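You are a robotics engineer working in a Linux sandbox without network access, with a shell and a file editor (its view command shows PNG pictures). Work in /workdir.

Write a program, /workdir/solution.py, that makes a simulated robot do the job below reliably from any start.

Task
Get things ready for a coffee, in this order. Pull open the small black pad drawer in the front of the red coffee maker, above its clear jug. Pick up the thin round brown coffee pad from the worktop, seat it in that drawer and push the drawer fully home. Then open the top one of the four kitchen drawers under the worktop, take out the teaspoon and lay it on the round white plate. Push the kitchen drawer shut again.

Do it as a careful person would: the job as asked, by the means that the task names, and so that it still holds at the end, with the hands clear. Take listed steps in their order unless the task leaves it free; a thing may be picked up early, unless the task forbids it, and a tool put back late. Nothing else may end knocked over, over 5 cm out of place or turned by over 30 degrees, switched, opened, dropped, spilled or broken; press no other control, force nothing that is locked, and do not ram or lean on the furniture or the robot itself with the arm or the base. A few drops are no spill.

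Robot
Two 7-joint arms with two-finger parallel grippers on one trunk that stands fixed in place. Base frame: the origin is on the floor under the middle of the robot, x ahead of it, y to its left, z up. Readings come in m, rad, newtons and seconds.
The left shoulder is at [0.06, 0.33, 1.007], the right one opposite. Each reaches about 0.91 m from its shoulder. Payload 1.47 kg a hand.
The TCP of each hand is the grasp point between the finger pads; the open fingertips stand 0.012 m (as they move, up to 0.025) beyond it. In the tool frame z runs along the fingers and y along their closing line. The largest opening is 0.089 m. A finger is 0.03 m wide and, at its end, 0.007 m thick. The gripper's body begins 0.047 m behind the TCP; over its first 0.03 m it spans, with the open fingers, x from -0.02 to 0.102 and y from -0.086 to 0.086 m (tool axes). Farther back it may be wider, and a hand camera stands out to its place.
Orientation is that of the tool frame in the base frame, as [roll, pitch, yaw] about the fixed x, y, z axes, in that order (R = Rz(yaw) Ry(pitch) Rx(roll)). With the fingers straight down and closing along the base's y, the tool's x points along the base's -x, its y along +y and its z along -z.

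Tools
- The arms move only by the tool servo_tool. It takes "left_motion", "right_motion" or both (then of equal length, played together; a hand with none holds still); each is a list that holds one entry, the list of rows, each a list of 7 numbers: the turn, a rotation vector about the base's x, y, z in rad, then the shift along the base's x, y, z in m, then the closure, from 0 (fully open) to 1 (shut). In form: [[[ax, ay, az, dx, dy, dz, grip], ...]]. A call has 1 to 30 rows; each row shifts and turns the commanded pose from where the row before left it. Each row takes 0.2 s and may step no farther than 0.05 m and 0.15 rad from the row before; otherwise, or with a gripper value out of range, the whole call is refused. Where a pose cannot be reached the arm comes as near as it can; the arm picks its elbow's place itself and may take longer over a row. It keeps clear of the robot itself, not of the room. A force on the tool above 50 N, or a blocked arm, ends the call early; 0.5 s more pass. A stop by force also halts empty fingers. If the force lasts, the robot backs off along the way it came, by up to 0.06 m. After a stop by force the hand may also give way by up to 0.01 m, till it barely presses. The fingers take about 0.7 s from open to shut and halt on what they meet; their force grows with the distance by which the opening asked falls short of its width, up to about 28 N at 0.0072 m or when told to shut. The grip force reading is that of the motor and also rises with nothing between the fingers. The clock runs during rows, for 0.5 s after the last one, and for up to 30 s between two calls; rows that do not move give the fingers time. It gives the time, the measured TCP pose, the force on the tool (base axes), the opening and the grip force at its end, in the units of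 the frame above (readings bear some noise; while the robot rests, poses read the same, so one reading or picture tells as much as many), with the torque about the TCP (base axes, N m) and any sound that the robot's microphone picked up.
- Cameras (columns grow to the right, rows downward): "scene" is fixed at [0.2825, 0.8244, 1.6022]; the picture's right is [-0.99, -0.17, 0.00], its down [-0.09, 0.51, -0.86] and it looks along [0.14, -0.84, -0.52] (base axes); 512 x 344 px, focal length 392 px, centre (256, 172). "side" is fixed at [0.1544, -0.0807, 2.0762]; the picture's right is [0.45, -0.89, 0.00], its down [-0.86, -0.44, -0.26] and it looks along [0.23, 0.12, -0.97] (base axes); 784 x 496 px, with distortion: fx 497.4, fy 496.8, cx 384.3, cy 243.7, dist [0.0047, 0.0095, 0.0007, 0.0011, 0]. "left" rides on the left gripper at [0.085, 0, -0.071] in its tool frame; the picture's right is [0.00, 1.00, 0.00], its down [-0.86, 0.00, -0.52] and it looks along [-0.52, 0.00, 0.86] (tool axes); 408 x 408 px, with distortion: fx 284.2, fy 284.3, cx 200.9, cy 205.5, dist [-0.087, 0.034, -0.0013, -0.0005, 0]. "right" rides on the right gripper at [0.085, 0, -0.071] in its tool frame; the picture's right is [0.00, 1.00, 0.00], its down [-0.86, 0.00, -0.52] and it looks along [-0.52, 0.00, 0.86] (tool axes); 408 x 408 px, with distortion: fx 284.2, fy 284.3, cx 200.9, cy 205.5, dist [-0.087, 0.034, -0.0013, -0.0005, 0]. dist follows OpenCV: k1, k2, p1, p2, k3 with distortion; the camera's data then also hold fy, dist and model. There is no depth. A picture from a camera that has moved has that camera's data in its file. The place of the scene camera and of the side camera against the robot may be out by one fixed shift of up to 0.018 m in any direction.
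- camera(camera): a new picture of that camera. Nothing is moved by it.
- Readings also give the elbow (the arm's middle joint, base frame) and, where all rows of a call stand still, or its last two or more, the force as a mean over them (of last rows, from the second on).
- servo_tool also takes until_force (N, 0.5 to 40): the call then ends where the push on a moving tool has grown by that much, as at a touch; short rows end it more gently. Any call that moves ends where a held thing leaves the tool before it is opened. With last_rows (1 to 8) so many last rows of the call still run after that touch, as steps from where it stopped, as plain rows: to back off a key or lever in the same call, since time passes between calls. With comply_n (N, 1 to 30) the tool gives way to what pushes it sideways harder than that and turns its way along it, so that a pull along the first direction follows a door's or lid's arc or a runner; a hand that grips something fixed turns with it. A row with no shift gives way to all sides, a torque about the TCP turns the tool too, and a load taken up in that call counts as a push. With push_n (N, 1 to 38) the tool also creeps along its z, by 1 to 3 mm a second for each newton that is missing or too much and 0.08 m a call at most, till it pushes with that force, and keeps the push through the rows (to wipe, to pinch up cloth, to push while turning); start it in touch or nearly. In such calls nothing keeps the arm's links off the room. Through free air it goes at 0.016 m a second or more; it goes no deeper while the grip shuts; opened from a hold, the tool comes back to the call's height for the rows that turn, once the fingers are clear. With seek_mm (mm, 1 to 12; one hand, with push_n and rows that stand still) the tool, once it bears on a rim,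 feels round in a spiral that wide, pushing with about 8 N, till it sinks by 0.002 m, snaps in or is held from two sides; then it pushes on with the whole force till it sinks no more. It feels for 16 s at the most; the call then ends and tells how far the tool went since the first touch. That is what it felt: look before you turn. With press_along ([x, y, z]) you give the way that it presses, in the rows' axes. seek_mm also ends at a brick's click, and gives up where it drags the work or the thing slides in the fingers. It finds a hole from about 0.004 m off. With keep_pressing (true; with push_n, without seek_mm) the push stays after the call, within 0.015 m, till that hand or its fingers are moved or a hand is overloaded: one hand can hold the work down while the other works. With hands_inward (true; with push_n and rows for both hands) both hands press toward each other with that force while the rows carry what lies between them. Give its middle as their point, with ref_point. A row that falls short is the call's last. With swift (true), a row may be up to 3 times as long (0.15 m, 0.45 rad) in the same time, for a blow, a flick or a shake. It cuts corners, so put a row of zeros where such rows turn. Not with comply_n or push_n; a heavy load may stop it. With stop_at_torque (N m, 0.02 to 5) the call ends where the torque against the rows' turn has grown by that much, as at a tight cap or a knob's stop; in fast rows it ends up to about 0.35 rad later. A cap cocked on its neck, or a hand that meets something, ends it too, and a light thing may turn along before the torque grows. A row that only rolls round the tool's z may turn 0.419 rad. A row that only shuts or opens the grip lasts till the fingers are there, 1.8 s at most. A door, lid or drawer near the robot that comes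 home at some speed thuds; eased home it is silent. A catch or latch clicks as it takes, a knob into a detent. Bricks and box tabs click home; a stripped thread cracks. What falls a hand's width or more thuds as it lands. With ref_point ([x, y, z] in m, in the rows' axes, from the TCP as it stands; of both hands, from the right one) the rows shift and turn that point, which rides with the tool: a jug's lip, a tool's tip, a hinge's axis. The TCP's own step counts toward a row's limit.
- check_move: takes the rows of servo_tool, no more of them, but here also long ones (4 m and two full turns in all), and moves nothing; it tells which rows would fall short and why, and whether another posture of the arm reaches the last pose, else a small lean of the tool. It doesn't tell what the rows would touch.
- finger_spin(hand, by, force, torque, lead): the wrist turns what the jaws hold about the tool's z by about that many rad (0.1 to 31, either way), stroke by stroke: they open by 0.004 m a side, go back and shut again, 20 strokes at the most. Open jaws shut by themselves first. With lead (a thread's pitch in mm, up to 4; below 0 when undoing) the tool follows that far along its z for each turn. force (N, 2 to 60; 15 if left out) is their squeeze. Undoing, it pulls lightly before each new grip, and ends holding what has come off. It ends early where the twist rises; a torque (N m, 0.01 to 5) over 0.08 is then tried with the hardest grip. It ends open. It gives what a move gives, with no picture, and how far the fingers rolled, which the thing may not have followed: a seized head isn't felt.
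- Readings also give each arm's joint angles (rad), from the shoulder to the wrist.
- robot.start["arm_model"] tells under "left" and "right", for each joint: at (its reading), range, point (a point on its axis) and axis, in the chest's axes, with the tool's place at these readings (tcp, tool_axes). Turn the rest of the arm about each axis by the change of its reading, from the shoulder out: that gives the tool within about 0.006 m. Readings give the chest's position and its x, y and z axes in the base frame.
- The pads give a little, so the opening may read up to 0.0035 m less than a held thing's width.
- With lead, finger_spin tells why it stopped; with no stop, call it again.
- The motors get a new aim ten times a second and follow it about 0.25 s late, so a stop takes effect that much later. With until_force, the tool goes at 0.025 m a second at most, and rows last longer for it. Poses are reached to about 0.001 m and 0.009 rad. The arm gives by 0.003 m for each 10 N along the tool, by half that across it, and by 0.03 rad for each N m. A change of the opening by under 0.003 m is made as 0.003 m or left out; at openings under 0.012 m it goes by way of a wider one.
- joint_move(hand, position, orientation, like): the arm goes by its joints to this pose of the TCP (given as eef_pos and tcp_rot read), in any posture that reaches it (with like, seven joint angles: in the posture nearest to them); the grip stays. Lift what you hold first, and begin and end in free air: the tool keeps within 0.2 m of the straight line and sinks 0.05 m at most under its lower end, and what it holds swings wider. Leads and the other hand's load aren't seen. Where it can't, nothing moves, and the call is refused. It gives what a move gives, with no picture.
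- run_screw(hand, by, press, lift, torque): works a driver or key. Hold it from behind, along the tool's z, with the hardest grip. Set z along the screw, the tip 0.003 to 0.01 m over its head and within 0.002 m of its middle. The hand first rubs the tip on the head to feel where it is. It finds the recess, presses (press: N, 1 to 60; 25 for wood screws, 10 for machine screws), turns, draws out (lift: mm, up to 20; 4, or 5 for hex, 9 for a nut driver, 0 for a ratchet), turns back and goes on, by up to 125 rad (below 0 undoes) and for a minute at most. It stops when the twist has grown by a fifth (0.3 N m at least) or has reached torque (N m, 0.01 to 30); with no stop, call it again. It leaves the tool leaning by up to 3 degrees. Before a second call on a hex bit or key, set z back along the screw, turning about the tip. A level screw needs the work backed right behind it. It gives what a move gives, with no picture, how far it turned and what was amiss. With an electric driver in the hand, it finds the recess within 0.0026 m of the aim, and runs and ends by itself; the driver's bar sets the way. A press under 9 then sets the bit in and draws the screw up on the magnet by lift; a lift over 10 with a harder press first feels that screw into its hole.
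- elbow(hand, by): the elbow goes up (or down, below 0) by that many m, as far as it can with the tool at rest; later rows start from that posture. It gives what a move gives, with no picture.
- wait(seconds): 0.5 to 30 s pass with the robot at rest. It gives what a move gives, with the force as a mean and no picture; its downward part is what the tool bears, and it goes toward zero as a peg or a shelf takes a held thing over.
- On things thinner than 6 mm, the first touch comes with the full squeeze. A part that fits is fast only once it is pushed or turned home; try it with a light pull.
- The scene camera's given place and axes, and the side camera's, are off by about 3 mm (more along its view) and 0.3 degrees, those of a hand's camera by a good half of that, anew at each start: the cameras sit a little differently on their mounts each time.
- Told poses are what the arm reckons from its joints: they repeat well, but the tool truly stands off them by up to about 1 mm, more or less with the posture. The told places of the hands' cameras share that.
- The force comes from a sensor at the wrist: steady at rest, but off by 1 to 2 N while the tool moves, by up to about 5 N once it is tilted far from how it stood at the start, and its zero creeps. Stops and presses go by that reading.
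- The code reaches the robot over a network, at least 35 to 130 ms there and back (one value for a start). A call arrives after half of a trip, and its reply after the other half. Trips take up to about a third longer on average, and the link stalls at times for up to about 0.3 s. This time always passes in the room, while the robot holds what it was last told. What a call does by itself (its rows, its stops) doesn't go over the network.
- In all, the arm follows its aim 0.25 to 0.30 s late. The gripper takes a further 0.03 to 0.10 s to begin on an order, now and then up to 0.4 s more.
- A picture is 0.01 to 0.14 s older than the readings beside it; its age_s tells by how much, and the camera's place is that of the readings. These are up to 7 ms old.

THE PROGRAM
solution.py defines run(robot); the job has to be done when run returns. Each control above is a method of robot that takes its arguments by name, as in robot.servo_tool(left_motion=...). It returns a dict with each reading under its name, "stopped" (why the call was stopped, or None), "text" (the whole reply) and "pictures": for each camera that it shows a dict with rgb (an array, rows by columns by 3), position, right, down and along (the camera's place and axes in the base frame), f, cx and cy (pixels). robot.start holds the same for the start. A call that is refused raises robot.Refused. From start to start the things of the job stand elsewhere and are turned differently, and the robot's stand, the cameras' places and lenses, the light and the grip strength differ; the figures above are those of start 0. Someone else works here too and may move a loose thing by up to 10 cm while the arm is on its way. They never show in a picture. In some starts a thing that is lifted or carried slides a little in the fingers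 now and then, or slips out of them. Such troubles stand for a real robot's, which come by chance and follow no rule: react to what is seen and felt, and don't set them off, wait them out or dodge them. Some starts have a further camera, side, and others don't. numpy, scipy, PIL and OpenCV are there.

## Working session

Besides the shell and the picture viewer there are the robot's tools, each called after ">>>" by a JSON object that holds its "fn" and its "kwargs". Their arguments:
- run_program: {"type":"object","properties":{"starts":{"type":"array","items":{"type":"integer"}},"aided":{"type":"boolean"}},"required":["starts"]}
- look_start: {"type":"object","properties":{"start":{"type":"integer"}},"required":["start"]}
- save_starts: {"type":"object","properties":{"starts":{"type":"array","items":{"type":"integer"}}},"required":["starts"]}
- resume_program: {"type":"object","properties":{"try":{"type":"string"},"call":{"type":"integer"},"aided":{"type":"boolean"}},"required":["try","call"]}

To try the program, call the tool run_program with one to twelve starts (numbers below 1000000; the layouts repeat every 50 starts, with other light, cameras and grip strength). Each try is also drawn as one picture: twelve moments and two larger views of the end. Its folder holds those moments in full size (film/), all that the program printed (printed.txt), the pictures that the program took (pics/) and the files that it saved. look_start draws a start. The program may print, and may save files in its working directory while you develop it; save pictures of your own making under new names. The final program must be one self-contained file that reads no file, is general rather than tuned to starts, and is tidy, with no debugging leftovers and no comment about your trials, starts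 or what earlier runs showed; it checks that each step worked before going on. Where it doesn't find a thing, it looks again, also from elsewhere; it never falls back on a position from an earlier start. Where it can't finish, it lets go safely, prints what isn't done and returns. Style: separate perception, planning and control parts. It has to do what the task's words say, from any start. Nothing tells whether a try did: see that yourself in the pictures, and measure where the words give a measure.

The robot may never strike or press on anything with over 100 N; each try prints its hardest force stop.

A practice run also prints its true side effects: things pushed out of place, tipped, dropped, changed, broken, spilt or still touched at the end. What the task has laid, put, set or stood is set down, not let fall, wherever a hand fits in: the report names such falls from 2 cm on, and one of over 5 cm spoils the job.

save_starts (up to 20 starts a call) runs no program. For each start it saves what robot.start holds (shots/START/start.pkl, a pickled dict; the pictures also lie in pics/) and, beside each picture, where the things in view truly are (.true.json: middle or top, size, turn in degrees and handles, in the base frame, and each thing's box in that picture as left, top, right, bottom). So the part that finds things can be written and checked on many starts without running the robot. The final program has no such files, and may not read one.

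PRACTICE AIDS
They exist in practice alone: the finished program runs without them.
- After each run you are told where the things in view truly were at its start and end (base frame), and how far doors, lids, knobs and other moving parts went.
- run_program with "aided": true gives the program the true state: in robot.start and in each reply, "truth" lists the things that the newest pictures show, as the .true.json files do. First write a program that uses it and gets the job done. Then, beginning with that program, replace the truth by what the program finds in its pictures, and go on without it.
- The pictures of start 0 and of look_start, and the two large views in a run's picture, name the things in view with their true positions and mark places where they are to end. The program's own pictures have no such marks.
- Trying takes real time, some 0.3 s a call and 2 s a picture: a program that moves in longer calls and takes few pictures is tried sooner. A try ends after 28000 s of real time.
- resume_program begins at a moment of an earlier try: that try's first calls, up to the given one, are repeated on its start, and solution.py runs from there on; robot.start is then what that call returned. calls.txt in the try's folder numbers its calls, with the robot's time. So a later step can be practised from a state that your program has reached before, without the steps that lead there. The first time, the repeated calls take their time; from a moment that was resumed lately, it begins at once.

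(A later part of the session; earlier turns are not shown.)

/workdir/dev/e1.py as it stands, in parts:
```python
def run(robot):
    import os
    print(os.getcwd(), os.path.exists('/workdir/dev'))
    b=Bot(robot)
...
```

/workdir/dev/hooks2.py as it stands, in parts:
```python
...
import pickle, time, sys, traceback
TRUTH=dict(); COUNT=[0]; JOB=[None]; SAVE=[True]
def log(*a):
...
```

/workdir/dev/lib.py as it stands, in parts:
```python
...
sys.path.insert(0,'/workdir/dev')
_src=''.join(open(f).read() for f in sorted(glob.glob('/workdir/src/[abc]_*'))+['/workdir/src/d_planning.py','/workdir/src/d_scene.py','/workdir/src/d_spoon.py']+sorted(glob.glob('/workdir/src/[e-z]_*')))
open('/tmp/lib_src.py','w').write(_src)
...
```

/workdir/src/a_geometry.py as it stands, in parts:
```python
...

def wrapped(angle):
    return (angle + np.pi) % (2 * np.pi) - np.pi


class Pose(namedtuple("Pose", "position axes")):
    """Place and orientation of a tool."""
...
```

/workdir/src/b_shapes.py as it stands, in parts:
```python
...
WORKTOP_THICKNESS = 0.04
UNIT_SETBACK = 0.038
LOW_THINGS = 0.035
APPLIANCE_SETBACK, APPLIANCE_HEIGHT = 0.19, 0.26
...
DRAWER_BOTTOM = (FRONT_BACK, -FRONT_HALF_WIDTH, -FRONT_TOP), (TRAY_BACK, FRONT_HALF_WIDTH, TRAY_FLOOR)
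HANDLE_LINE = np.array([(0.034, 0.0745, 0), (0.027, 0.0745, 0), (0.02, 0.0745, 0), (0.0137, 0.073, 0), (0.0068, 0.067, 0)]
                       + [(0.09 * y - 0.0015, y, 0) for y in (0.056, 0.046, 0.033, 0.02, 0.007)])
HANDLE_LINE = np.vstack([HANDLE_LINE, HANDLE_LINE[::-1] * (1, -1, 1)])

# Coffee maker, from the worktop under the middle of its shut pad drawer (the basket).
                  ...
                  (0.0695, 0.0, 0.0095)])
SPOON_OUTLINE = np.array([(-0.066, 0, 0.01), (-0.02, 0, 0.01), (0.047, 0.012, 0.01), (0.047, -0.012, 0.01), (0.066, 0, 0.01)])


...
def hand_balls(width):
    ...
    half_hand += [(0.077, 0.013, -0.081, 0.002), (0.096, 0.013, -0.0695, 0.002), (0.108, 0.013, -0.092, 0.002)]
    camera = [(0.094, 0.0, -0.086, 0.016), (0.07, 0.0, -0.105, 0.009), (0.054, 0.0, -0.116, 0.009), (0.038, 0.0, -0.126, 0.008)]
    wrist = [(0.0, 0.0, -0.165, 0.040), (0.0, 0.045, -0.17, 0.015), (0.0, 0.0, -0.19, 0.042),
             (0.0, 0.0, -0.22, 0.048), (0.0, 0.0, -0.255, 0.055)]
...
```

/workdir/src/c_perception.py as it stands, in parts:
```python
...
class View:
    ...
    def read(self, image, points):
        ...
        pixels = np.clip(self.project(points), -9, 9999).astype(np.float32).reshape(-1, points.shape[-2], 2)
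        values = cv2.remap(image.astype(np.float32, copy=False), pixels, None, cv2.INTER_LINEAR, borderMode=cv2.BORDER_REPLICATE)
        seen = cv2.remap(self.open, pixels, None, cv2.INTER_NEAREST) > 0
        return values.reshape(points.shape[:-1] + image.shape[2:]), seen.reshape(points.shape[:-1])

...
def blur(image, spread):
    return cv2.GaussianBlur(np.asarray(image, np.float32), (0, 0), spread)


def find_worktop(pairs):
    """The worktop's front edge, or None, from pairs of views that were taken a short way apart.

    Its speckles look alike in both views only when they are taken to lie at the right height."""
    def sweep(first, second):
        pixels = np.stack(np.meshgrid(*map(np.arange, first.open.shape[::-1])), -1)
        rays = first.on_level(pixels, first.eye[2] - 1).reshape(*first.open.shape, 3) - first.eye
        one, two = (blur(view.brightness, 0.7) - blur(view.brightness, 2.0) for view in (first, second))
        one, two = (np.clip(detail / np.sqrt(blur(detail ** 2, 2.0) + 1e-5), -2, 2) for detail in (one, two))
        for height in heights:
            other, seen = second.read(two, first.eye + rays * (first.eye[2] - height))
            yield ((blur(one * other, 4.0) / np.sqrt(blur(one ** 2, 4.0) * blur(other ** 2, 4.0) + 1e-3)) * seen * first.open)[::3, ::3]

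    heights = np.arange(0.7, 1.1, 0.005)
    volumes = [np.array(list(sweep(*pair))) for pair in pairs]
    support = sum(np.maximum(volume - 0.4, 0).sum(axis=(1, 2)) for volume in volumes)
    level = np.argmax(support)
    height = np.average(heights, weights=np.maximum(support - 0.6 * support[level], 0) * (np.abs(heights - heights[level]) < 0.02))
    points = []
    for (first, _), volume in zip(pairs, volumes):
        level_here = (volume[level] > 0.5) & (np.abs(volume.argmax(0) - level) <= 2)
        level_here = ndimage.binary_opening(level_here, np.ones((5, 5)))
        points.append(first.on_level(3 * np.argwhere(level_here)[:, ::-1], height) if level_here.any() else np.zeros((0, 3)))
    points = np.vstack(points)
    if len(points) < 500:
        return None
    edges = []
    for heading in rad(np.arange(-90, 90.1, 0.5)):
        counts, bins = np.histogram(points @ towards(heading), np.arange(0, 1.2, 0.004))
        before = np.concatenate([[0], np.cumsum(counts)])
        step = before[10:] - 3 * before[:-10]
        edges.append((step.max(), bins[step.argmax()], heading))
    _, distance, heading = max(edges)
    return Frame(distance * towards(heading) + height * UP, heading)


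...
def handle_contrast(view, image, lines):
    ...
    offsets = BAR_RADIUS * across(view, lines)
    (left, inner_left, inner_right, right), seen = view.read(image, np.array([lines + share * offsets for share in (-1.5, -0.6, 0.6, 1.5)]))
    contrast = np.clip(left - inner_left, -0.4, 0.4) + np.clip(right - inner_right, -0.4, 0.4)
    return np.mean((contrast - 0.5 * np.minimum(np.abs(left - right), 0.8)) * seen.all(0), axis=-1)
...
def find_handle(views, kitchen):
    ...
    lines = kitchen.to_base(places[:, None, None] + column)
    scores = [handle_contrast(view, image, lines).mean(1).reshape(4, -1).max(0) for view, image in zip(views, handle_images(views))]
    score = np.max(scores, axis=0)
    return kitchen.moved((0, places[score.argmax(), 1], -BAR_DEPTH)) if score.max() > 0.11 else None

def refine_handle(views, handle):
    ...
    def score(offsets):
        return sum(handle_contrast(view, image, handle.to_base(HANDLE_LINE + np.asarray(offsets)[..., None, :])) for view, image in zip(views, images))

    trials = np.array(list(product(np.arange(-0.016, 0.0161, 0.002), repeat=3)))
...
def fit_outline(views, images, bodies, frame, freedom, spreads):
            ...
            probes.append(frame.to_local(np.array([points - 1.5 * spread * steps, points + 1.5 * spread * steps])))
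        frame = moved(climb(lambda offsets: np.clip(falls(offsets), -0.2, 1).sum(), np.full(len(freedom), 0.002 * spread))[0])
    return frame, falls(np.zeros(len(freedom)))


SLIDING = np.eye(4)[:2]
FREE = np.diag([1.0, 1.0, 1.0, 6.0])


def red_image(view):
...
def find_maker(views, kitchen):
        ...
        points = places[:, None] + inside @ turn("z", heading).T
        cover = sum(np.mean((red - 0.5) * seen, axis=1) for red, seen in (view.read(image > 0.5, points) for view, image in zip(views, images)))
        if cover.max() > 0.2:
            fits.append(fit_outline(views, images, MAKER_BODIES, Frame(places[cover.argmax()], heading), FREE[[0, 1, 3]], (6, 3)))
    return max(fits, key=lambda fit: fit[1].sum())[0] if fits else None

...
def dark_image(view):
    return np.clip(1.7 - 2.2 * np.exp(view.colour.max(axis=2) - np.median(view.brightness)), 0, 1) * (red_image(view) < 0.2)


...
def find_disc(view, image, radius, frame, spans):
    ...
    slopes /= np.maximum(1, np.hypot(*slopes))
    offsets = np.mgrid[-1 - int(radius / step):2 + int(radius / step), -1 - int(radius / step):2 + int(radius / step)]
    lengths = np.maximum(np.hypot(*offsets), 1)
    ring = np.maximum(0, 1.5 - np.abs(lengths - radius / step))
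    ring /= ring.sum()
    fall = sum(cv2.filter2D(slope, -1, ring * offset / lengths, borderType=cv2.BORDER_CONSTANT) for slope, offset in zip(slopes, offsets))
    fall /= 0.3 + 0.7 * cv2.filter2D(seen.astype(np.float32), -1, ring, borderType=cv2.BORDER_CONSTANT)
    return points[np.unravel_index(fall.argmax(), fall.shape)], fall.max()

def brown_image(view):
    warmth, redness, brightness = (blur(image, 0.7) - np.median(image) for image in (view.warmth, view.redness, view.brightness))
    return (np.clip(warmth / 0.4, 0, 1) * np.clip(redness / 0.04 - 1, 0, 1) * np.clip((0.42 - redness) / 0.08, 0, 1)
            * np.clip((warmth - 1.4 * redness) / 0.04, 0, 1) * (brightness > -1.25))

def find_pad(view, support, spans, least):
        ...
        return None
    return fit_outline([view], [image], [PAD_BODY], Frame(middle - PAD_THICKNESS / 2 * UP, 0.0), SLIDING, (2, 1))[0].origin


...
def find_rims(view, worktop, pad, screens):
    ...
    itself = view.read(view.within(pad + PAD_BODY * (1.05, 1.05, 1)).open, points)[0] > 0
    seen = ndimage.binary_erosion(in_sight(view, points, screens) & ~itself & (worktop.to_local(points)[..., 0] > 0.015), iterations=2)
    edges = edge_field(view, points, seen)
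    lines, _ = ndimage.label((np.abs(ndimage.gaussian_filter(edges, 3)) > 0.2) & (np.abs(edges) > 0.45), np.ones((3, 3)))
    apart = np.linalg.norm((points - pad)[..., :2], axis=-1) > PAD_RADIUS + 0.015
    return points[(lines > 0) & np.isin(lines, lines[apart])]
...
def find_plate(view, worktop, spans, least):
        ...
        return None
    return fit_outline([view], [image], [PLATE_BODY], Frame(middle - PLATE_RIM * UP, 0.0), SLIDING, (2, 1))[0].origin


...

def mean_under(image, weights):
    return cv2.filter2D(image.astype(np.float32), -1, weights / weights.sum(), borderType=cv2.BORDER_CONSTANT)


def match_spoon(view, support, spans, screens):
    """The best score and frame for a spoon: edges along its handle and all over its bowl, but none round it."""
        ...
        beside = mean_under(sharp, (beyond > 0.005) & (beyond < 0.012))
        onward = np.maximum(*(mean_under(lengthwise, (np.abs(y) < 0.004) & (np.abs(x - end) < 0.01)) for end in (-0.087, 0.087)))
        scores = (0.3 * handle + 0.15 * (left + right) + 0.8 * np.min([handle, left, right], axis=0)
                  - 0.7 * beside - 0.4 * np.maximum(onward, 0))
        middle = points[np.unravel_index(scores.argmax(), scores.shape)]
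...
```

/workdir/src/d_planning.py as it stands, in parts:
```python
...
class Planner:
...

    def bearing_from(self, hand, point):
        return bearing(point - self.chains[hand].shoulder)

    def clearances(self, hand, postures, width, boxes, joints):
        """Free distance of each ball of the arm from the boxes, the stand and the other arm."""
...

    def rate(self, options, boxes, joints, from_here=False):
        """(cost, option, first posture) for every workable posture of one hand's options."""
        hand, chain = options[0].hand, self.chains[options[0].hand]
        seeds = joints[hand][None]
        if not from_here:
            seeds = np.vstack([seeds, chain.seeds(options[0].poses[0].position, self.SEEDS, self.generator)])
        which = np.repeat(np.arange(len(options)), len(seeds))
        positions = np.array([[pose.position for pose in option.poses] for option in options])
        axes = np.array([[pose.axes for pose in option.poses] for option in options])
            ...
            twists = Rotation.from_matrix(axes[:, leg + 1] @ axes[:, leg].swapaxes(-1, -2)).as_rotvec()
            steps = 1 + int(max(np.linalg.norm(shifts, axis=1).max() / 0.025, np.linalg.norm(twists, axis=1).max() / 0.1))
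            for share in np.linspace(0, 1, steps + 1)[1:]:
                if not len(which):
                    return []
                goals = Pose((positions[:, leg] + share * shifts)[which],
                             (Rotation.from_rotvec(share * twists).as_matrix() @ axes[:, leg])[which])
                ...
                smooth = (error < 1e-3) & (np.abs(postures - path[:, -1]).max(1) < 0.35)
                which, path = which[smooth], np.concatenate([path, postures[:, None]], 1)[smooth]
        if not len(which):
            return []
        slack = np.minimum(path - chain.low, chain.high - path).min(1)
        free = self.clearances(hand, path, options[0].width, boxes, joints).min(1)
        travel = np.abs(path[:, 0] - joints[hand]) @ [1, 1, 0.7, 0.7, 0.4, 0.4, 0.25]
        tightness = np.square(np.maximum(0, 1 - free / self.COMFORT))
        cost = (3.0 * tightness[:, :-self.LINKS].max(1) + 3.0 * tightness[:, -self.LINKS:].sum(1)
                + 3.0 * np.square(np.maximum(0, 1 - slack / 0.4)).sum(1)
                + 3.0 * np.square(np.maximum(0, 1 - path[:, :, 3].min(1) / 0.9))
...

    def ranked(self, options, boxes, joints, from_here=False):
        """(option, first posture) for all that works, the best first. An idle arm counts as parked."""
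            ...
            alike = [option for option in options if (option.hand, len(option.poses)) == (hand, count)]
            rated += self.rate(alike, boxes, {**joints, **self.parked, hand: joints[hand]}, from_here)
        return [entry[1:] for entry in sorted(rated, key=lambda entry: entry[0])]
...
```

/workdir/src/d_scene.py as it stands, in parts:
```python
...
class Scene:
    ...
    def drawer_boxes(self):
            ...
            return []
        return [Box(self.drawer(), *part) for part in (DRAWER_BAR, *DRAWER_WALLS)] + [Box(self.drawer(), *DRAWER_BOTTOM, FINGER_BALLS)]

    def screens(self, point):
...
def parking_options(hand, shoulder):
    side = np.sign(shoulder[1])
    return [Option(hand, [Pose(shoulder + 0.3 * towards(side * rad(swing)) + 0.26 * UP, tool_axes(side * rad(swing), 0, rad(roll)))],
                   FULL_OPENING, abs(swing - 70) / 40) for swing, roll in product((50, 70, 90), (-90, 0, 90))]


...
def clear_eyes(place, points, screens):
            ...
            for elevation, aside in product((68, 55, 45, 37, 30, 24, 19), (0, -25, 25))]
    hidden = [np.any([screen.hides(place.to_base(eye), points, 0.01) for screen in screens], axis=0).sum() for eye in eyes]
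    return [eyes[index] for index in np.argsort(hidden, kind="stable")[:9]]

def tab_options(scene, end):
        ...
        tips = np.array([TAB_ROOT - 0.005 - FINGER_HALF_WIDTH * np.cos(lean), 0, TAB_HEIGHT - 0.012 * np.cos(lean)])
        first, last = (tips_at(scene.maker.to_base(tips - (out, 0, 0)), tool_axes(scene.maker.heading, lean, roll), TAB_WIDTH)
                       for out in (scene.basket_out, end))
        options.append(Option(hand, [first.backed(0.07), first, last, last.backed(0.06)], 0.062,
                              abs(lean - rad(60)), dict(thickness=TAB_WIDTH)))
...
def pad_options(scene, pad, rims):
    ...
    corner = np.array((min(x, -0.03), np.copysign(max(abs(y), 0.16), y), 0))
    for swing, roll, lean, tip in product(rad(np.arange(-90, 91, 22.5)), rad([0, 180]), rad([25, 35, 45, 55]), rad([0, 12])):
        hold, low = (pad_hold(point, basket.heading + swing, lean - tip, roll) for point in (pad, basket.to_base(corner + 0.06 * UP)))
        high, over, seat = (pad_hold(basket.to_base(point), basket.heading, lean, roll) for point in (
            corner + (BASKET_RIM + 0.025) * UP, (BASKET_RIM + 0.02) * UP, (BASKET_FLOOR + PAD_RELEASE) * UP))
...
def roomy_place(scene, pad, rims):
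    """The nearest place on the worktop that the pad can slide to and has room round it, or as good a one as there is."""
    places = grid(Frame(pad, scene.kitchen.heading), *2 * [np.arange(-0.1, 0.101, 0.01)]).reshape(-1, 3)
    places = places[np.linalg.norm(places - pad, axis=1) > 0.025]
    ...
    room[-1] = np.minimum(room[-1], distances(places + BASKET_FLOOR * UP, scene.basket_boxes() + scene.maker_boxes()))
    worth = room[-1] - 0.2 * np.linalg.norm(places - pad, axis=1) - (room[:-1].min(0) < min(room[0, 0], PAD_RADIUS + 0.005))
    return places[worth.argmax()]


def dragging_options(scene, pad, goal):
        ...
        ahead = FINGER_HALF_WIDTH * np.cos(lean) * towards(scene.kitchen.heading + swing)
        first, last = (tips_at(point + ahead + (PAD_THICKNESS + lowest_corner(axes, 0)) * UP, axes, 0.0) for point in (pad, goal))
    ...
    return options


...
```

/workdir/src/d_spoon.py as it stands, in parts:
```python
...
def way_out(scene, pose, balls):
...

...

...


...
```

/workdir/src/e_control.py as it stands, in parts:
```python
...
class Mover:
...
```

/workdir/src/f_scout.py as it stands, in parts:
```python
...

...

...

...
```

```bash
cd /workdir; cat > /tmp/t1.py <<'EOF'
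import sys; sys.path.insert(0,'/workdir/dev')
from ed import edit
edit('src/a_geometry.py','''def wrapped(angle):
    return (angle + np.pi) % (2 * np.pi) - np.pi


''','')
edit('dev/hooks2.py','TRUTH=dict(); COUNT','def wrapped(angle): return (angle + np.pi) % (2 * np.pi) - np.pi\nTRUTH=dict(); COUNT')
edit('src/b_shapes.py','UNIT_SETBACK = 0.038\n','',
'''HANDLE_LINE = np.array([(0.034, 0.0745, 0), (0.027, 0.0745, 0), (0.02, 0.0745, 0), (0.0137, 0.073, 0), (0.0068, 0.067, 0)]
                       + [(0.09 * y - 0.0015, y, 0) for y in (0.056, 0.046, 0.033, 0.02, 0.007)])
HANDLE_LINE = np.vstack([HANDLE_LINE, HANDLE_LINE[::-1] * (1, -1, 1)])
''','''HALF_HANDLE = np.array([(0.034, 0.0745, 0), (0.027, 0.0745, 0), (0.02, 0.0745, 0), (0.0137, 0.073, 0),
                        (0.0068, 0.067, 0), *((0.09 * y - 0.0015, y, 0) for y in (0.056, 0.046, 0.033, 0.02, 0.007))])
HANDLE_LINE = np.vstack([HALF_HANDLE, HALF_HANDLE[::-1] * (1, -1, 1)])
''',
'''(0.047, 0.012, 0.01), (0.047, -0.012, 0.01), (0.066, 0, 0.01)])''','''(0.047, 0.012, 0.01), (0.047, -0.012, 0.01),
                          (0.066, 0, 0.01)])''',
'''(0.054, 0.0, -0.116, 0.009), (0.038, 0.0, -0.126, 0.008)]''','''(0.054, 0.0, -0.116, 0.009),
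              (0.038, 0.0, -0.126, 0.008)]''')
edit('src/c_perception.py',
'''        values = cv2.remap(image.astype(np.float32, copy=False), pixels, None, cv2.INTER_LINEAR, borderMode=cv2.BORDER_REPLICATE)
''','''        values = cv2.remap(image.astype(np.float32, copy=False), pixels, None, cv2.INTER_LINEAR,
                           borderMode=cv2.BORDER_REPLICATE)
''',
'''def find_worktop(pairs):
    """The worktop's front edge, or None, from pairs of views that were taken a short way apart.

    Its speckles look alike in both views only when they are taken to lie at the right height."""
    def sweep(first, second):
        pixels = np.stack(np.meshgrid(*map(np.arange, first.open.shape[::-1])), -1)
        rays = first.on_level(pixels, first.eye[2] - 1).reshape(*first.open.shape, 3) - first.eye
        one, two = (blur(view.brightness, 0.7) - blur(view.brightness, 2.0) for view in (first, second))
        one, two = (np.clip(detail / np.sqrt(blur(detail ** 2, 2.0) + 1e-5), -2, 2) for detail in (one, two))
        for height in heights:
            other, seen = second.read(two, first.eye + rays * (first.eye[2] - height))
            yield ((blur(one * other, 4.0) / np.sqrt(blur(one ** 2, 4.0) * blur(other ** 2, 4.0) + 1e-3)) * seen * first.open)[::3, ::3]

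    heights = np.arange(0.7, 1.1, 0.005)
    volumes = [np.array(list(sweep(*pair))) for pair in pairs]
    support = sum(np.maximum(volume - 0.4, 0).sum(axis=(1, 2)) for volume in volumes)
    level = np.argmax(support)
    height = np.average(heights, weights=np.maximum(support - 0.6 * support[level], 0) * (np.abs(heights - heights[level]) < 0.02))
    points = []
    for (first, _), volume in zip(pairs, volumes):
        level_here = (volume[level] > 0.5) & (np.abs(volume.argmax(0) - level) <= 2)
        level_here = ndimage.binary_opening(level_here, np.ones((5, 5)))
        points.append(first.on_level(3 * np.argwhere(level_here)[:, ::-1], height) if level_here.any() else np.zeros((0, 3)))
    points = np.vstack(points)
    if len(points) < 500:
        return None
    edges = []
    for heading in rad(np.arange(-90, 90.1, 0.5)):
        counts, bins = np.histogram(points @ towards(heading), np.arange(0, 1.2, 0.004))
        before = np.concatenate([[0], np.cumsum(counts)])
        step = before[10:] - 3 * before[:-10]
        edges.append((step.max(), bins[step.argmax()], heading))
    _, distance, heading = max(edges)
    return Frame(distance * towards(heading) + height * UP, heading)
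''','''def likeness(first, second, heights):
    """For each height, how alike two views look round every third pixel if what it shows lies at that height."""
    pixels = np.stack(np.meshgrid(*map(np.arange, first.open.shape[::-1])), -1)
    rays = first.on_level(pixels, first.eye[2] - 1).reshape(*first.open.shape, 3) - first.eye
    one, two = (blur(view.brightness, 0.7) - blur(view.brightness, 2.0) for view in (first, second))
    one, two = (np.clip(detail / np.sqrt(blur(detail ** 2, 2.0) + 1e-5), -2, 2) for detail in (one, two))
    layers = []
    for height in heights:
        other, seen = second.read(two, first.eye + rays * (first.eye[2] - height))
        alike = blur(one * other, 4.0) / np.sqrt(blur(one ** 2, 4.0) * blur(other ** 2, 4.0) + 1e-3)
        layers.append((alike * seen * first.open)[::3, ::3])
    return np.array(layers)


def near_edge(points):
    """The frame on the straight line at which level points begin, seen from the robot."""
    edges = []
    for heading in rad(np.arange(-90, 90.1, 0.5)):
        counts, bins = np.histogram(points @ towards(heading), np.arange(0, 1.2, 0.004))
        before = np.concatenate([[0], np.cumsum(counts)])
        step = before[10:] - 3 * before[:-10]
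        edges.append((step.max(), bins[step.argmax()], heading))
    _, distance, heading = max(edges)
    return Frame(distance * towards(heading) + points[0, 2] * UP, heading)


def find_worktop(pairs):
    """The worktop's front edge, or None, from pairs of views that were taken a short way apart.

    Its speckles look alike in both views only when they are taken to lie at the right height."""
    heights = np.arange(0.7, 1.1, 0.005)
    volumes = [likeness(first, second, heights) for first, second in pairs]
    support = sum(np.maximum(volume - 0.4, 0).sum(axis=(1, 2)) for volume in volumes)
    level = np.argmax(support)
    peak = np.maximum(support - 0.6 * support[level], 0) * (np.abs(heights - heights[level]) < 0.02)
    height, points = np.average(heights, weights=peak), []
    for (first, _), volume in zip(pairs, volumes):
        level_here = (volume[level] > 0.5) & (np.abs(volume.argmax(0) - level) <= 2)
        level_here = ndimage.binary_opening(level_here, np.ones((5, 5)))
        if level_here.any():
            points.extend(first.on_level(3 * np.argwhere(level_here)[:, ::-1], height))
    return near_edge(np.array(points)) if len(points) >= 500 else None
''',
'''    (left, inner_left, inner_right, right), seen = view.read(image, np.array([lines + share * offsets for share in (-1.5, -0.6, 0.6, 1.5)]))
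''','''    probes = np.array([lines + share * offsets for share in (-1.5, -0.6, 0.6, 1.5)])
    (left, inner_left, inner_right, right), seen = view.read(image, probes)
''',
'''    scores = [handle_contrast(view, image, lines).mean(1).reshape(4, -1).max(0) for view, image in zip(views, handle_images(views))]
    score = np.max(scores, axis=0)
''','''    score = np.max([handle_contrast(view, image, lines).mean(1).reshape(4, -1).max(0)
                    for view, image in zip(views, handle_images(views))], axis=0)
''',
'''        return sum(handle_contrast(view, image, handle.to_base(HANDLE_LINE + np.asarray(offsets)[..., None, :])) for view, image in zip(views, images))
''','''        lines = handle.to_base(HANDLE_LINE + np.asarray(offsets)[..., None, :])
        return sum(handle_contrast(view, image, lines) for view, image in zip(views, images))
''',
'''        frame = moved(climb(lambda offsets: np.clip(falls(offsets), -0.2, 1).sum(), np.full(len(freedom), 0.002 * spread))[0])
''','''        best, _ = climb(lambda offsets: np.clip(falls(offsets), -0.2, 1).sum(), np.full(len(freedom), 0.002 * spread))
        frame = moved(best)
''',
'''        cover = sum(np.mean((red - 0.5) * seen, axis=1) for red, seen in (view.read(image > 0.5, points) for view, image in zip(views, images)))
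        if cover.max() > 0.2:
            fits.append(fit_outline(views, images, MAKER_BODIES, Frame(places[cover.argmax()], heading), FREE[[0, 1, 3]], (6, 3)))
''','''        sights = (view.read(image > 0.5, points) for view, image in zip(views, images))
        cover = sum(np.mean((red - 0.5) * seen, axis=1) for red, seen in sights)
        if cover.max() > 0.2:
            rough = Frame(places[cover.argmax()], heading)
            fits.append(fit_outline(views, images, MAKER_BODIES, rough, STANDING, (6, 3)))
''',
'''SLIDING = np.eye(4)[:2]
FREE = np.diag([1.0, 1.0, 1.0, 6.0])
''','''FREE = np.diag([1.0, 1.0, 1.0, 6.0])
STANDING, SLIDING = FREE[[0, 1, 3]], FREE[:2]
''',
'''    return np.clip(1.7 - 2.2 * np.exp(view.colour.max(axis=2) - np.median(view.brightness)), 0, 1) * (red_image(view) < 0.2)
''','''    light = np.exp(view.colour.max(axis=2) - np.median(view.brightness))
    return np.clip(1.7 - 2.2 * light, 0, 1) * (red_image(view) < 0.2)
''',
'''    offsets = np.mgrid[-1 - int(radius / step):2 + int(radius / step), -1 - int(radius / step):2 + int(radius / step)]
''','''    half = 1 + int(radius / step)
    offsets = np.mgrid[-half:half + 1, -half:half + 1]
''',
'''    fall = sum(cv2.filter2D(slope, -1, ring * offset / lengths, borderType=cv2.BORDER_CONSTANT) for slope, offset in zip(slopes, offsets))
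    fall /= 0.3 + 0.7 * cv2.filter2D(seen.astype(np.float32), -1, ring, borderType=cv2.BORDER_CONSTANT)
''','''    fall = sum(sum_under(slope, ring * offset / lengths) for slope, offset in zip(slopes, offsets))
    fall /= 0.3 + 0.7 * sum_under(seen, ring)
''',
'''def mean_under(image, weights):
    return cv2.filter2D(image.astype(np.float32), -1, weights / weights.sum(), borderType=cv2.BORDER_CONSTANT)


''','',
'''    return cv2.GaussianBlur(np.asarray(image, np.float32), (0, 0), spread)
''','''    return cv2.GaussianBlur(np.asarray(image, np.float32), (0, 0), spread)


def sum_under(image, weights):
    return cv2.filter2D(image.astype(np.float32), -1, weights, borderType=cv2.BORDER_CONSTANT)


def mean_under(image, weights):
    return sum_under(image, weights / weights.sum())
''',
'''    warmth, redness, brightness = (blur(image, 0.7) - np.median(image) for image in (view.warmth, view.redness, view.brightness))
''','''    warmth, redness, brightness = (blur(image, 0.7) - np.median(image)
                                   for image in (view.warmth, view.redness, view.brightness))
''',
'''    return fit_outline([view], [image], [PAD_BODY], Frame(middle - PAD_THICKNESS / 2 * UP, 0.0), SLIDING, (2, 1))[0].origin
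''','''    rough = Frame(middle - PAD_THICKNESS / 2 * UP, 0.0)
    return fit_outline([view], [image], [PAD_BODY], rough, SLIDING, (2, 1))[0].origin
''',
'''    return fit_outline([view], [image], [PLATE_BODY], Frame(middle - PLATE_RIM * UP, 0.0), SLIDING, (2, 1))[0].origin
''','''    rough = Frame(middle - PLATE_RIM * UP, 0.0)
    return fit_outline([view], [image], [PLATE_BODY], rough, SLIDING, (2, 1))[0].origin
''',
'''    seen = ndimage.binary_erosion(in_sight(view, points, screens) & ~itself & (worktop.to_local(points)[..., 0] > 0.015), iterations=2)
    edges = edge_field(view, points, seen)
    lines, _ = ndimage.label((np.abs(ndimage.gaussian_filter(edges, 3)) > 0.2) & (np.abs(edges) > 0.45), np.ones((3, 3)))
''','''    seen = in_sight(view, points, screens) & ~itself & (worktop.to_local(points)[..., 0] > 0.015)
    edges = edge_field(view, points, ndimage.binary_erosion(seen, iterations=2))
    aligned = np.abs(ndimage.gaussian_filter(edges, 3)) > 0.2
    lines, _ = ndimage.label(aligned & (np.abs(edges) > 0.45), np.ones((3, 3)))
''',
'''        onward = np.maximum(*(mean_under(lengthwise, (np.abs(y) < 0.004) & (np.abs(x - end) < 0.01)) for end in (-0.087, 0.087)))
''','''        onward = np.maximum(*(mean_under(lengthwise, (np.abs(y) < 0.004) & (np.abs(x - end) < 0.01))
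                              for end in (-0.087, 0.087)))
''')
edit('src/d_planning.py',
'''    def bearing_from(self, hand, point):
        return bearing(point - self.chains[hand].shoulder)

''','',
'''    def rate(self, options, boxes, joints, from_here=False):
        """(cost, option, first posture) for every workable posture of one hand's options."""
        hand, chain = options[0].hand, self.chains[options[0].hand]
        seeds = joints[hand][None]
        if not from_here:
            seeds = np.vstack([seeds, chain.seeds(options[0].poses[0].position, self.SEEDS, self.generator)])
        which = np.repeat(np.arange(len(options)), len(seeds))
''','''    def paths(self, options, posture):
        """The ways in which one hand's arm passes smoothly through options: their numbers, and the postures."""
        chain = self.chains[options[0].hand]
        seeds = np.vstack([posture, chain.seeds(options[0].poses[0].position, self.SEEDS, self.generator)])
        which = np.repeat(np.arange(len(options)), len(seeds))
''',
'''            steps = 1 + int(max(np.linalg.norm(shifts, axis=1).max() / 0.025, np.linalg.norm(twists, axis=1).max() / 0.1))
            for share in np.linspace(0, 1, steps + 1)[1:]:
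                if not len(which):
                    return []
''','''            steps = 1 + int(np.max([np.linalg.norm(shifts, axis=1) / 0.025, np.linalg.norm(twists, axis=1) / 0.1]))
            for share in np.linspace(0, 1, steps + 1)[1:]:
                if not len(which):
                    break
''',
'''np.concatenate([path, postures[:, None]], 1)[smooth]
        if not len(which):
''','''np.concatenate([path, postures[:, None]], 1)[smooth]
        return which, path

    def rate(self, options, boxes, joints):
        """(cost, option, first posture) for every workable posture of one hand's options."""
        hand, chain = options[0].hand, self.chains[options[0].hand]
        which, path = self.paths(options, joints[hand])
        if not len(which):
''',
'def ranked(self, options, boxes, joints, from_here=False):','def ranked(self, options, boxes, joints):',
'hand: joints[hand]}, from_here)','hand: joints[hand]})')
edit('src/d_scene.py',
'''        return [Box(self.drawer(), *part) for part in (DRAWER_BAR, *DRAWER_WALLS)] + [Box(self.drawer(), *DRAWER_BOTTOM, FINGER_BALLS)]
''','''        drawer = self.drawer()
        return [Box(drawer, *part) for part in (DRAWER_BAR, *DRAWER_WALLS)] + [Box(drawer, *DRAWER_BOTTOM, FINGER_BALLS)]
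'''.replace('''        return [Box(drawer, *part) for part in (DRAWER_BAR, *DRAWER_WALLS)] + [Box(drawer, *DRAWER_BOTTOM, FINGER_BALLS)]
''','''        return [*(Box(drawer, *part) for part in (DRAWER_BAR, *DRAWER_WALLS)), Box(drawer, *DRAWER_BOTTOM, FINGER_BALLS)]
''').replace('''        drawer = self.drawer()
        return [*(Box(drawer, *part) for part in (DRAWER_BAR, *DRAWER_WALLS)), Box(drawer, *DRAWER_BOTTOM, FINGER_BALLS)]
''','''        boxes = [Box(self.drawer(), *part) for part in (DRAWER_BAR, *DRAWER_WALLS)]
        return boxes + [Box(self.drawer(), *DRAWER_BOTTOM, FINGER_BALLS)]
'''),
'''    side = np.sign(shoulder[1])
    return [Option(hand, [Pose(shoulder + 0.3 * towards(side * rad(swing)) + 0.26 * UP, tool_axes(side * rad(swing), 0, rad(roll)))],
                   FULL_OPENING, abs(swing - 70) / 40) for swing, roll in product((50, 70, 90), (-90, 0, 90))]
''','''    """Poses high up and out to the side of the shoulder."""
    options = []
    for swing, roll in product((50, 70, 90), (-90, 0, 90)):
        heading = np.sign(shoulder[1]) * rad(swing)
        pose = Pose(shoulder + 0.3 * towards(heading) + 0.26 * UP, tool_axes(heading, 0, rad(roll)))
        options.append(Option(hand, [pose], FULL_OPENING, abs(swing - 70) / 40))
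    return options
''',
'''    hidden = [np.any([screen.hides(place.to_base(eye), points, 0.01) for screen in screens], axis=0).sum() for eye in eyes]
''','''    hidden = [np.any([screen.hides(eye, points, 0.01) for screen in screens], axis=0).sum()
              for eye in place.to_base(eyes)]
''',
'''        first, last = (tips_at(scene.maker.to_base(tips - (out, 0, 0)), tool_axes(scene.maker.heading, lean, roll), TAB_WIDTH)
                       for out in (scene.basket_out, end))
''','''        axes = tool_axes(scene.maker.heading, lean, roll)
        first, last = (tips_at(scene.maker.to_base(tips - (out, 0, 0)), axes, TAB_WIDTH)
                       for out in (scene.basket_out, end))
''',
'''    for swing, roll, lean, tip in product(rad(np.arange(-90, 91, 22.5)), rad([0, 180]), rad([25, 35, 45, 55]), rad([0, 12])):
        hold, low = (pad_hold(point, basket.heading + swing, lean - tip, roll) for point in (pad, basket.to_base(corner + 0.06 * UP)))
''','''    for swing, roll, lean, tip in rad(list(product(np.arange(-90, 91, 22.5), (0, 180), (25, 35, 45, 55), (0, 12)))):
        hold, low = (pad_hold(point, basket.heading + swing, lean - tip, roll)
                     for point in (pad, basket.to_base(corner + 0.06 * UP)))
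''',
'''    """The nearest place on the worktop that the pad can slide to and has room round it, or as good a one as there is."""
''','''    """The place on the worktop, not far off, that the pad can slide to and that has the most room round it."""
''',
'''    worth = room[-1] - 0.2 * np.linalg.norm(places - pad, axis=1) - (room[:-1].min(0) < min(room[0, 0], PAD_RADIUS + 0.005))
    return places[worth.argmax()]
''','''    barred = room[:-1].min(0) < min(room[0, 0], PAD_RADIUS + 0.005)
    return places[np.argmax(room[-1] - 0.2 * np.linalg.norm(places - pad, axis=1) - barred)]
''',
'''        first, last = (tips_at(point + ahead + (PAD_THICKNESS + lowest_corner(axes, 0)) * UP, axes, 0.0) for point in (pad, goal))
        options.append(Option(hand, [first.shifted(0.05 * UP), first, last, last.shifted(0.04 * UP)], 0.0, abs(swing) + lean))
''','''        first, last = (tips_at(point + ahead + (PAD_THICKNESS + lowest_corner(axes, 0)) * UP, axes, 0.0)
                       for point in (pad, goal))
        options.append(Option(hand, [first.shifted(0.05 * UP), first, last, last.shifted(0.04 * UP)], 0.0,
                              abs(swing) + lean))
''')
edit('src/d_spoon.py',
'''        around = np.pad(costs[index - 1], ((6, 6), (1, 1)), constant_values=np.inf)[cell[0]:cell[0] + 13, cell[1]:cell[1] + 3]
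        cell = np.add(cell, np.unravel_index((around + effort).argmin(), effort.shape)) - (6, 1)
''','''        below = np.pad(costs[index - 1], ((6, 6), (1, 1)), constant_values=np.inf)
        steps = below[cell[0]:cell[0] + 13, cell[1]:cell[1] + 3] + effort
        cell = np.add(cell, np.unravel_index(steps.argmin(), effort.shape)) - (6, 1)
''',
'''PLAIN_PINCHES = [Pinch(along, lean, 0.0, roll, 0.0)
                 for along, lean, roll in product((-0.012, -0.028, 0.005), rad([0, -15, 15, -30, 30]), rad([0, 180]))]
AWKWARD_PINCHES = [Pinch(*values) for values in product((-0.012, -0.028, 0.005), rad(np.arange(-40, 41, 10)),
                                                        rad(np.arange(-16, 17, 8)), rad([0, 180]), rad(np.arange(-24, 25, 12)))]
''','''def pinches_with(leans, sides, twists):
    """All pinches of the spoon's handle with these angles, in degrees."""
    return [Pinch(*values)
            for values in product((-0.012, -0.028, 0.005), rad(leans), rad(sides), rad([0, 180]), rad(twists))]


PLAIN_PINCHES = pinches_with([0, -15, 15, -30, 30], [0], [0])
AWKWARD_PINCHES = pinches_with(range(-40, 41, 10), range(-16, 17, 8), range(-24, 25, 12))
''')
edit('src/e_control.py',
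'''        for option, posture in self.planner.ranked(options, obstacles or self.scene.obstacles(), self.arms.joints())[:12]:
''','''        ranked = self.planner.ranked(options, obstacles or self.scene.obstacles(), self.arms.joints())
        for option, posture in ranked[:12]:
''')
edit('src/f_scout.py',
'''                views.append(self.mover.view(kitchen.to_base((0.08, y, 0)), kitchen.to_base([(-0.22, y, 0.4), (-0.28, y, 0.33)])))
''','''                eyes = kitchen.to_base([(-0.22, y, 0.4), (-0.28, y, 0.33)])
                views.append(self.mover.view(kitchen.to_base((0.08, y, 0)), eyes))
''',
'''        """Try the place where a thing was last seen, then those that spot(views) gives, till confirm(place) finds it."""
''','''        """Try where a thing was last seen, then the places that spot(views) gives, till confirm(place) finds it."""
''',
'''            view = self.look(maker, (-0.1, 0, BASKET_FLOOR), (-0.245, aside, 0.38), (-0.3, aside, 0.36), (-0.36, aside, 0.34))
''','''            eyes = (-0.245, aside, 0.38), (-0.3, aside, 0.36), (-0.36, aside, 0.34)
            view = self.look(maker, (-0.1, 0, BASKET_FLOOR), *eyes)
''',
'''        def confirm(point):
            place = self.on_worktop(point)
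            views.append(self.look(place, (0, 0, 0), *clear_eyes(place, place.to_base(PAD_BODY), self.scene.screens(place.origin))))
            return find_pad(views[-1], place, self.NEARBY, 0.45)

        views, kitchen = [], self.scene.kitchen
        pad = self.seek("coffee pad", lambda wide: (find_pad(view, kitchen, self.WORKTOP, 0.55) for view in wide), confirm)
''','''        def spot(wide):
            return (find_pad(view, kitchen, self.WORKTOP, 0.55) for view in wide)

        def confirm(point):
            place = self.on_worktop(point)
            eyes = clear_eyes(place, place.to_base(PAD_BODY), self.scene.screens(place.origin))
            views.append(self.look(place, (0, 0, 0), *eyes))
            return find_pad(views[-1], place, self.NEARBY, 0.45)

        views, kitchen = [], self.scene.kitchen
        pad = self.seek("coffee pad", spot, confirm)
''',
'''        def confirm(place):
            views.append(self.look(self.on_worktop(place), (0, 0, 0), (-0.12, 0, 0.29), (-0.22, 0, 0.3)))
''','''        def spot(wide):
            return (find_plate(view, self.scene.kitchen, self.WORKTOP, 0.55) for view in wide)

        def confirm(place):
            views.append(self.look(self.on_worktop(place), (0, 0, 0), (-0.12, 0, 0.29), (-0.22, 0, 0.3)))
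''',
'''        middle = self.seek("plate", lambda wide: (find_plate(view, self.scene.kitchen, self.WORKTOP, 0.55) for view in wide), confirm)
        plate = self.on_worktop(middle).moved(PLATE_FLOOR * UP)
        self.scene.plate = plate.origin
        return find_spoon([views[-1].within(plate.to_base(PLATE_BODY * (0.95, 0.95, 1)))], plate, around(0.15), [], self.SURE)
''','''        plate = self.on_worktop(self.seek("plate", spot, confirm)).moved(PLATE_FLOOR * UP)
        self.scene.plate = plate.origin
        inside = views[-1].within(plate.to_base(PLATE_BODY * (0.95, 0.95, 1)))
        return find_spoon([inside], plate, around(0.15), [], self.SURE)
''',
'''        """Frames at which the spoon may lie: where it is expected, on the drawer's floor, and on its way to the plate."""
''','''        """Frames at which the spoon may lie: where it is expected, on the drawer's floor, and near the plate."""
''',
'''                views = [self.look(floor, (middle, y, 0), (front, y, height), (front + 0.05, y, height)) for y in (-0.11, 0.11)]
''','''                views = [self.look(floor, (middle, y, 0), (front, y, height), (front + 0.05, y, height))
                         for y in (-0.11, 0.11)]
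''')
edit('src/g_job.py',
'''        """Feel for the worktop beside the pad, and shut the fingers a little above it; tells whether they hold the pad."""
''','''        """Feel for the worktop beside the pad and shut the fingers just above it; tells whether they hold the pad."""
''',
'''        return self.scene.handle is not None and self.scene.drawer_out > min(self.scene.drawer_room(), WIDE_OPEN) - 0.015
''','''        scene = self.scene
        return scene.handle is not None and scene.drawer_out > min(scene.drawer_room(), WIDE_OPEN) - 0.015
''',
'''        self.slide_drawer(rim_options if end > RIM_FREE - 0.01 else handle_options, end, partial(self.arms.jog, shift=shift))
''','''        options = rim_options if end > RIM_FREE - 0.01 else handle_options
        self.slide_drawer(options, end, partial(self.arms.jog, shift=shift))
''',
'''    def carry_spoon(self, option):
        arms, hand, way, carry = self.arms, option.hand, option.notes["way"], option.notes["carry"]
        try:
            self.descend(hand, way)
            if option.notes["hold"].side:
''','''    def lift_spoon(self, hand, way, pinch):
        """Go down the way, pinch the spoon and bring it up. If that fails, the hand comes up empty."""
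        arms = self.arms
        try:
            self.descend(hand, way)
            if pinch.side:
''',
'''            raise
        try:
            if not (arms.line(hand, *carry, step=0.025) and arms.holding(hand)):
                raise Trouble("the teaspoon did not get to the plate")
            for _ in range(2):
                moved = self.scout.plate_below(hand) - self.scene.plate
                if np.linalg.norm(moved) < 0.03:
                    break
                self.scene.plate = self.scene.plate + moved
                arms.go(hand, arms.pose(hand).shifted(moved), step=0.025)
        finally:
''','''            raise

    def follow_plate(self, hand):
        """Keep the hand over the plate's middle, if the plate has been moved."""
        for _ in range(2):
            moved = self.scout.plate_below(hand) - self.scene.plate
            if np.linalg.norm(moved) < 0.03:
                return
            self.scene.plate = self.scene.plate + moved
            self.arms.go(hand, self.arms.pose(hand).shifted(moved), step=0.025)

    def carry_spoon(self, option):
        arms, hand = self.arms, option.hand
        self.lift_spoon(hand, option.notes["way"], option.notes["hold"])
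        try:
            if not (arms.line(hand, *option.notes["carry"], step=0.025) and arms.holding(hand)):
                raise Trouble("the teaspoon did not get to the plate")
            self.follow_plate(hand)
        finally:
''',
'''    print("Not done: " + "; ".join(undone) + "." if undone else "The pad is in the coffee maker and the teaspoon is on the plate.")
''','''    if undone:
        print(f"Not done: {'; '.join(undone)}.")
    else:
        print("The pad is in the coffee maker and the teaspoon is on the plate.")
''')
EOF
python3 /tmp/t1.py && dev/build.sh && awk 'length>120{print FILENAME":"FNR": "$0}' solution.py; grep -n "from_here" -r src dev/hooks2.py dev/inject.py
python3 - <<'EOF'
import ast,re,collections
src=open('/workdir/solution.py').read()
t=ast.parse(src)
names=collections.Counter(re.findall(r'[A-Za-z_][A-Za-z_0-9]*',src))
for n in ast.walk(t):
    if isinstance(n,(ast.FunctionDef,ast.ClassDef)) and names[n.name]<2 and not n.name.startswith('__'): print('unused',n.name)
    if isinstance(n,ast.Name) and isinstance(n.ctx,ast.Store) and names[n.id]<2: print('unused var',n.id)
    if isinstance(n,(ast.Import,ast.ImportFrom)):
        for a in n.names:
            if names[(a.asname or a.name)]<2: print('unused import',a.name)
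EOF
cat dev/sum.sh; ls runs | tail -5
```

```text
unused run
#!/bin/bash
# short account of runs: dev/sum.sh 018
for d in /workdir/runs/$1_start${2:-*}; do echo "== $(basename $d): $(grep -E '^END' $d/log.txt)"; grep -E "  !|NOPLAN|CHECK False|hook|thud|left the|stopped|PLAN .* Pinch|SPOON|JOG" $d/log.txt | uniq -c | cut -c6-${W:-135}; grep -vE "^undone" $d/printed.txt | uniq -c | tail -8 | cut -c1-160; done
037_start32
037_start35
037_start51
037_start53
037_start54
```

```bash
cd /workdir; dev/build.sh dev/hooks2.py; sed -n 80,120p dev/hooks2.py
```

```text
        r=step.check(); log('CHECK',r); return r
    return _achieve(self,Step(step.words,act,check,step.attempts))
Job.achieve=_a
_print=print
def run(robot):
    T0[0]=time.process_time(); TRUTH.clear()
    for x in robot.start.get('truth',[]): TRUTH[x['name']]=x
    job=JOB[0]=Job(robot); undone=job.carry_out(); log('END',undone,'cpu',round(time.process_time()-T0[0]))
    print('undone',undone)
```

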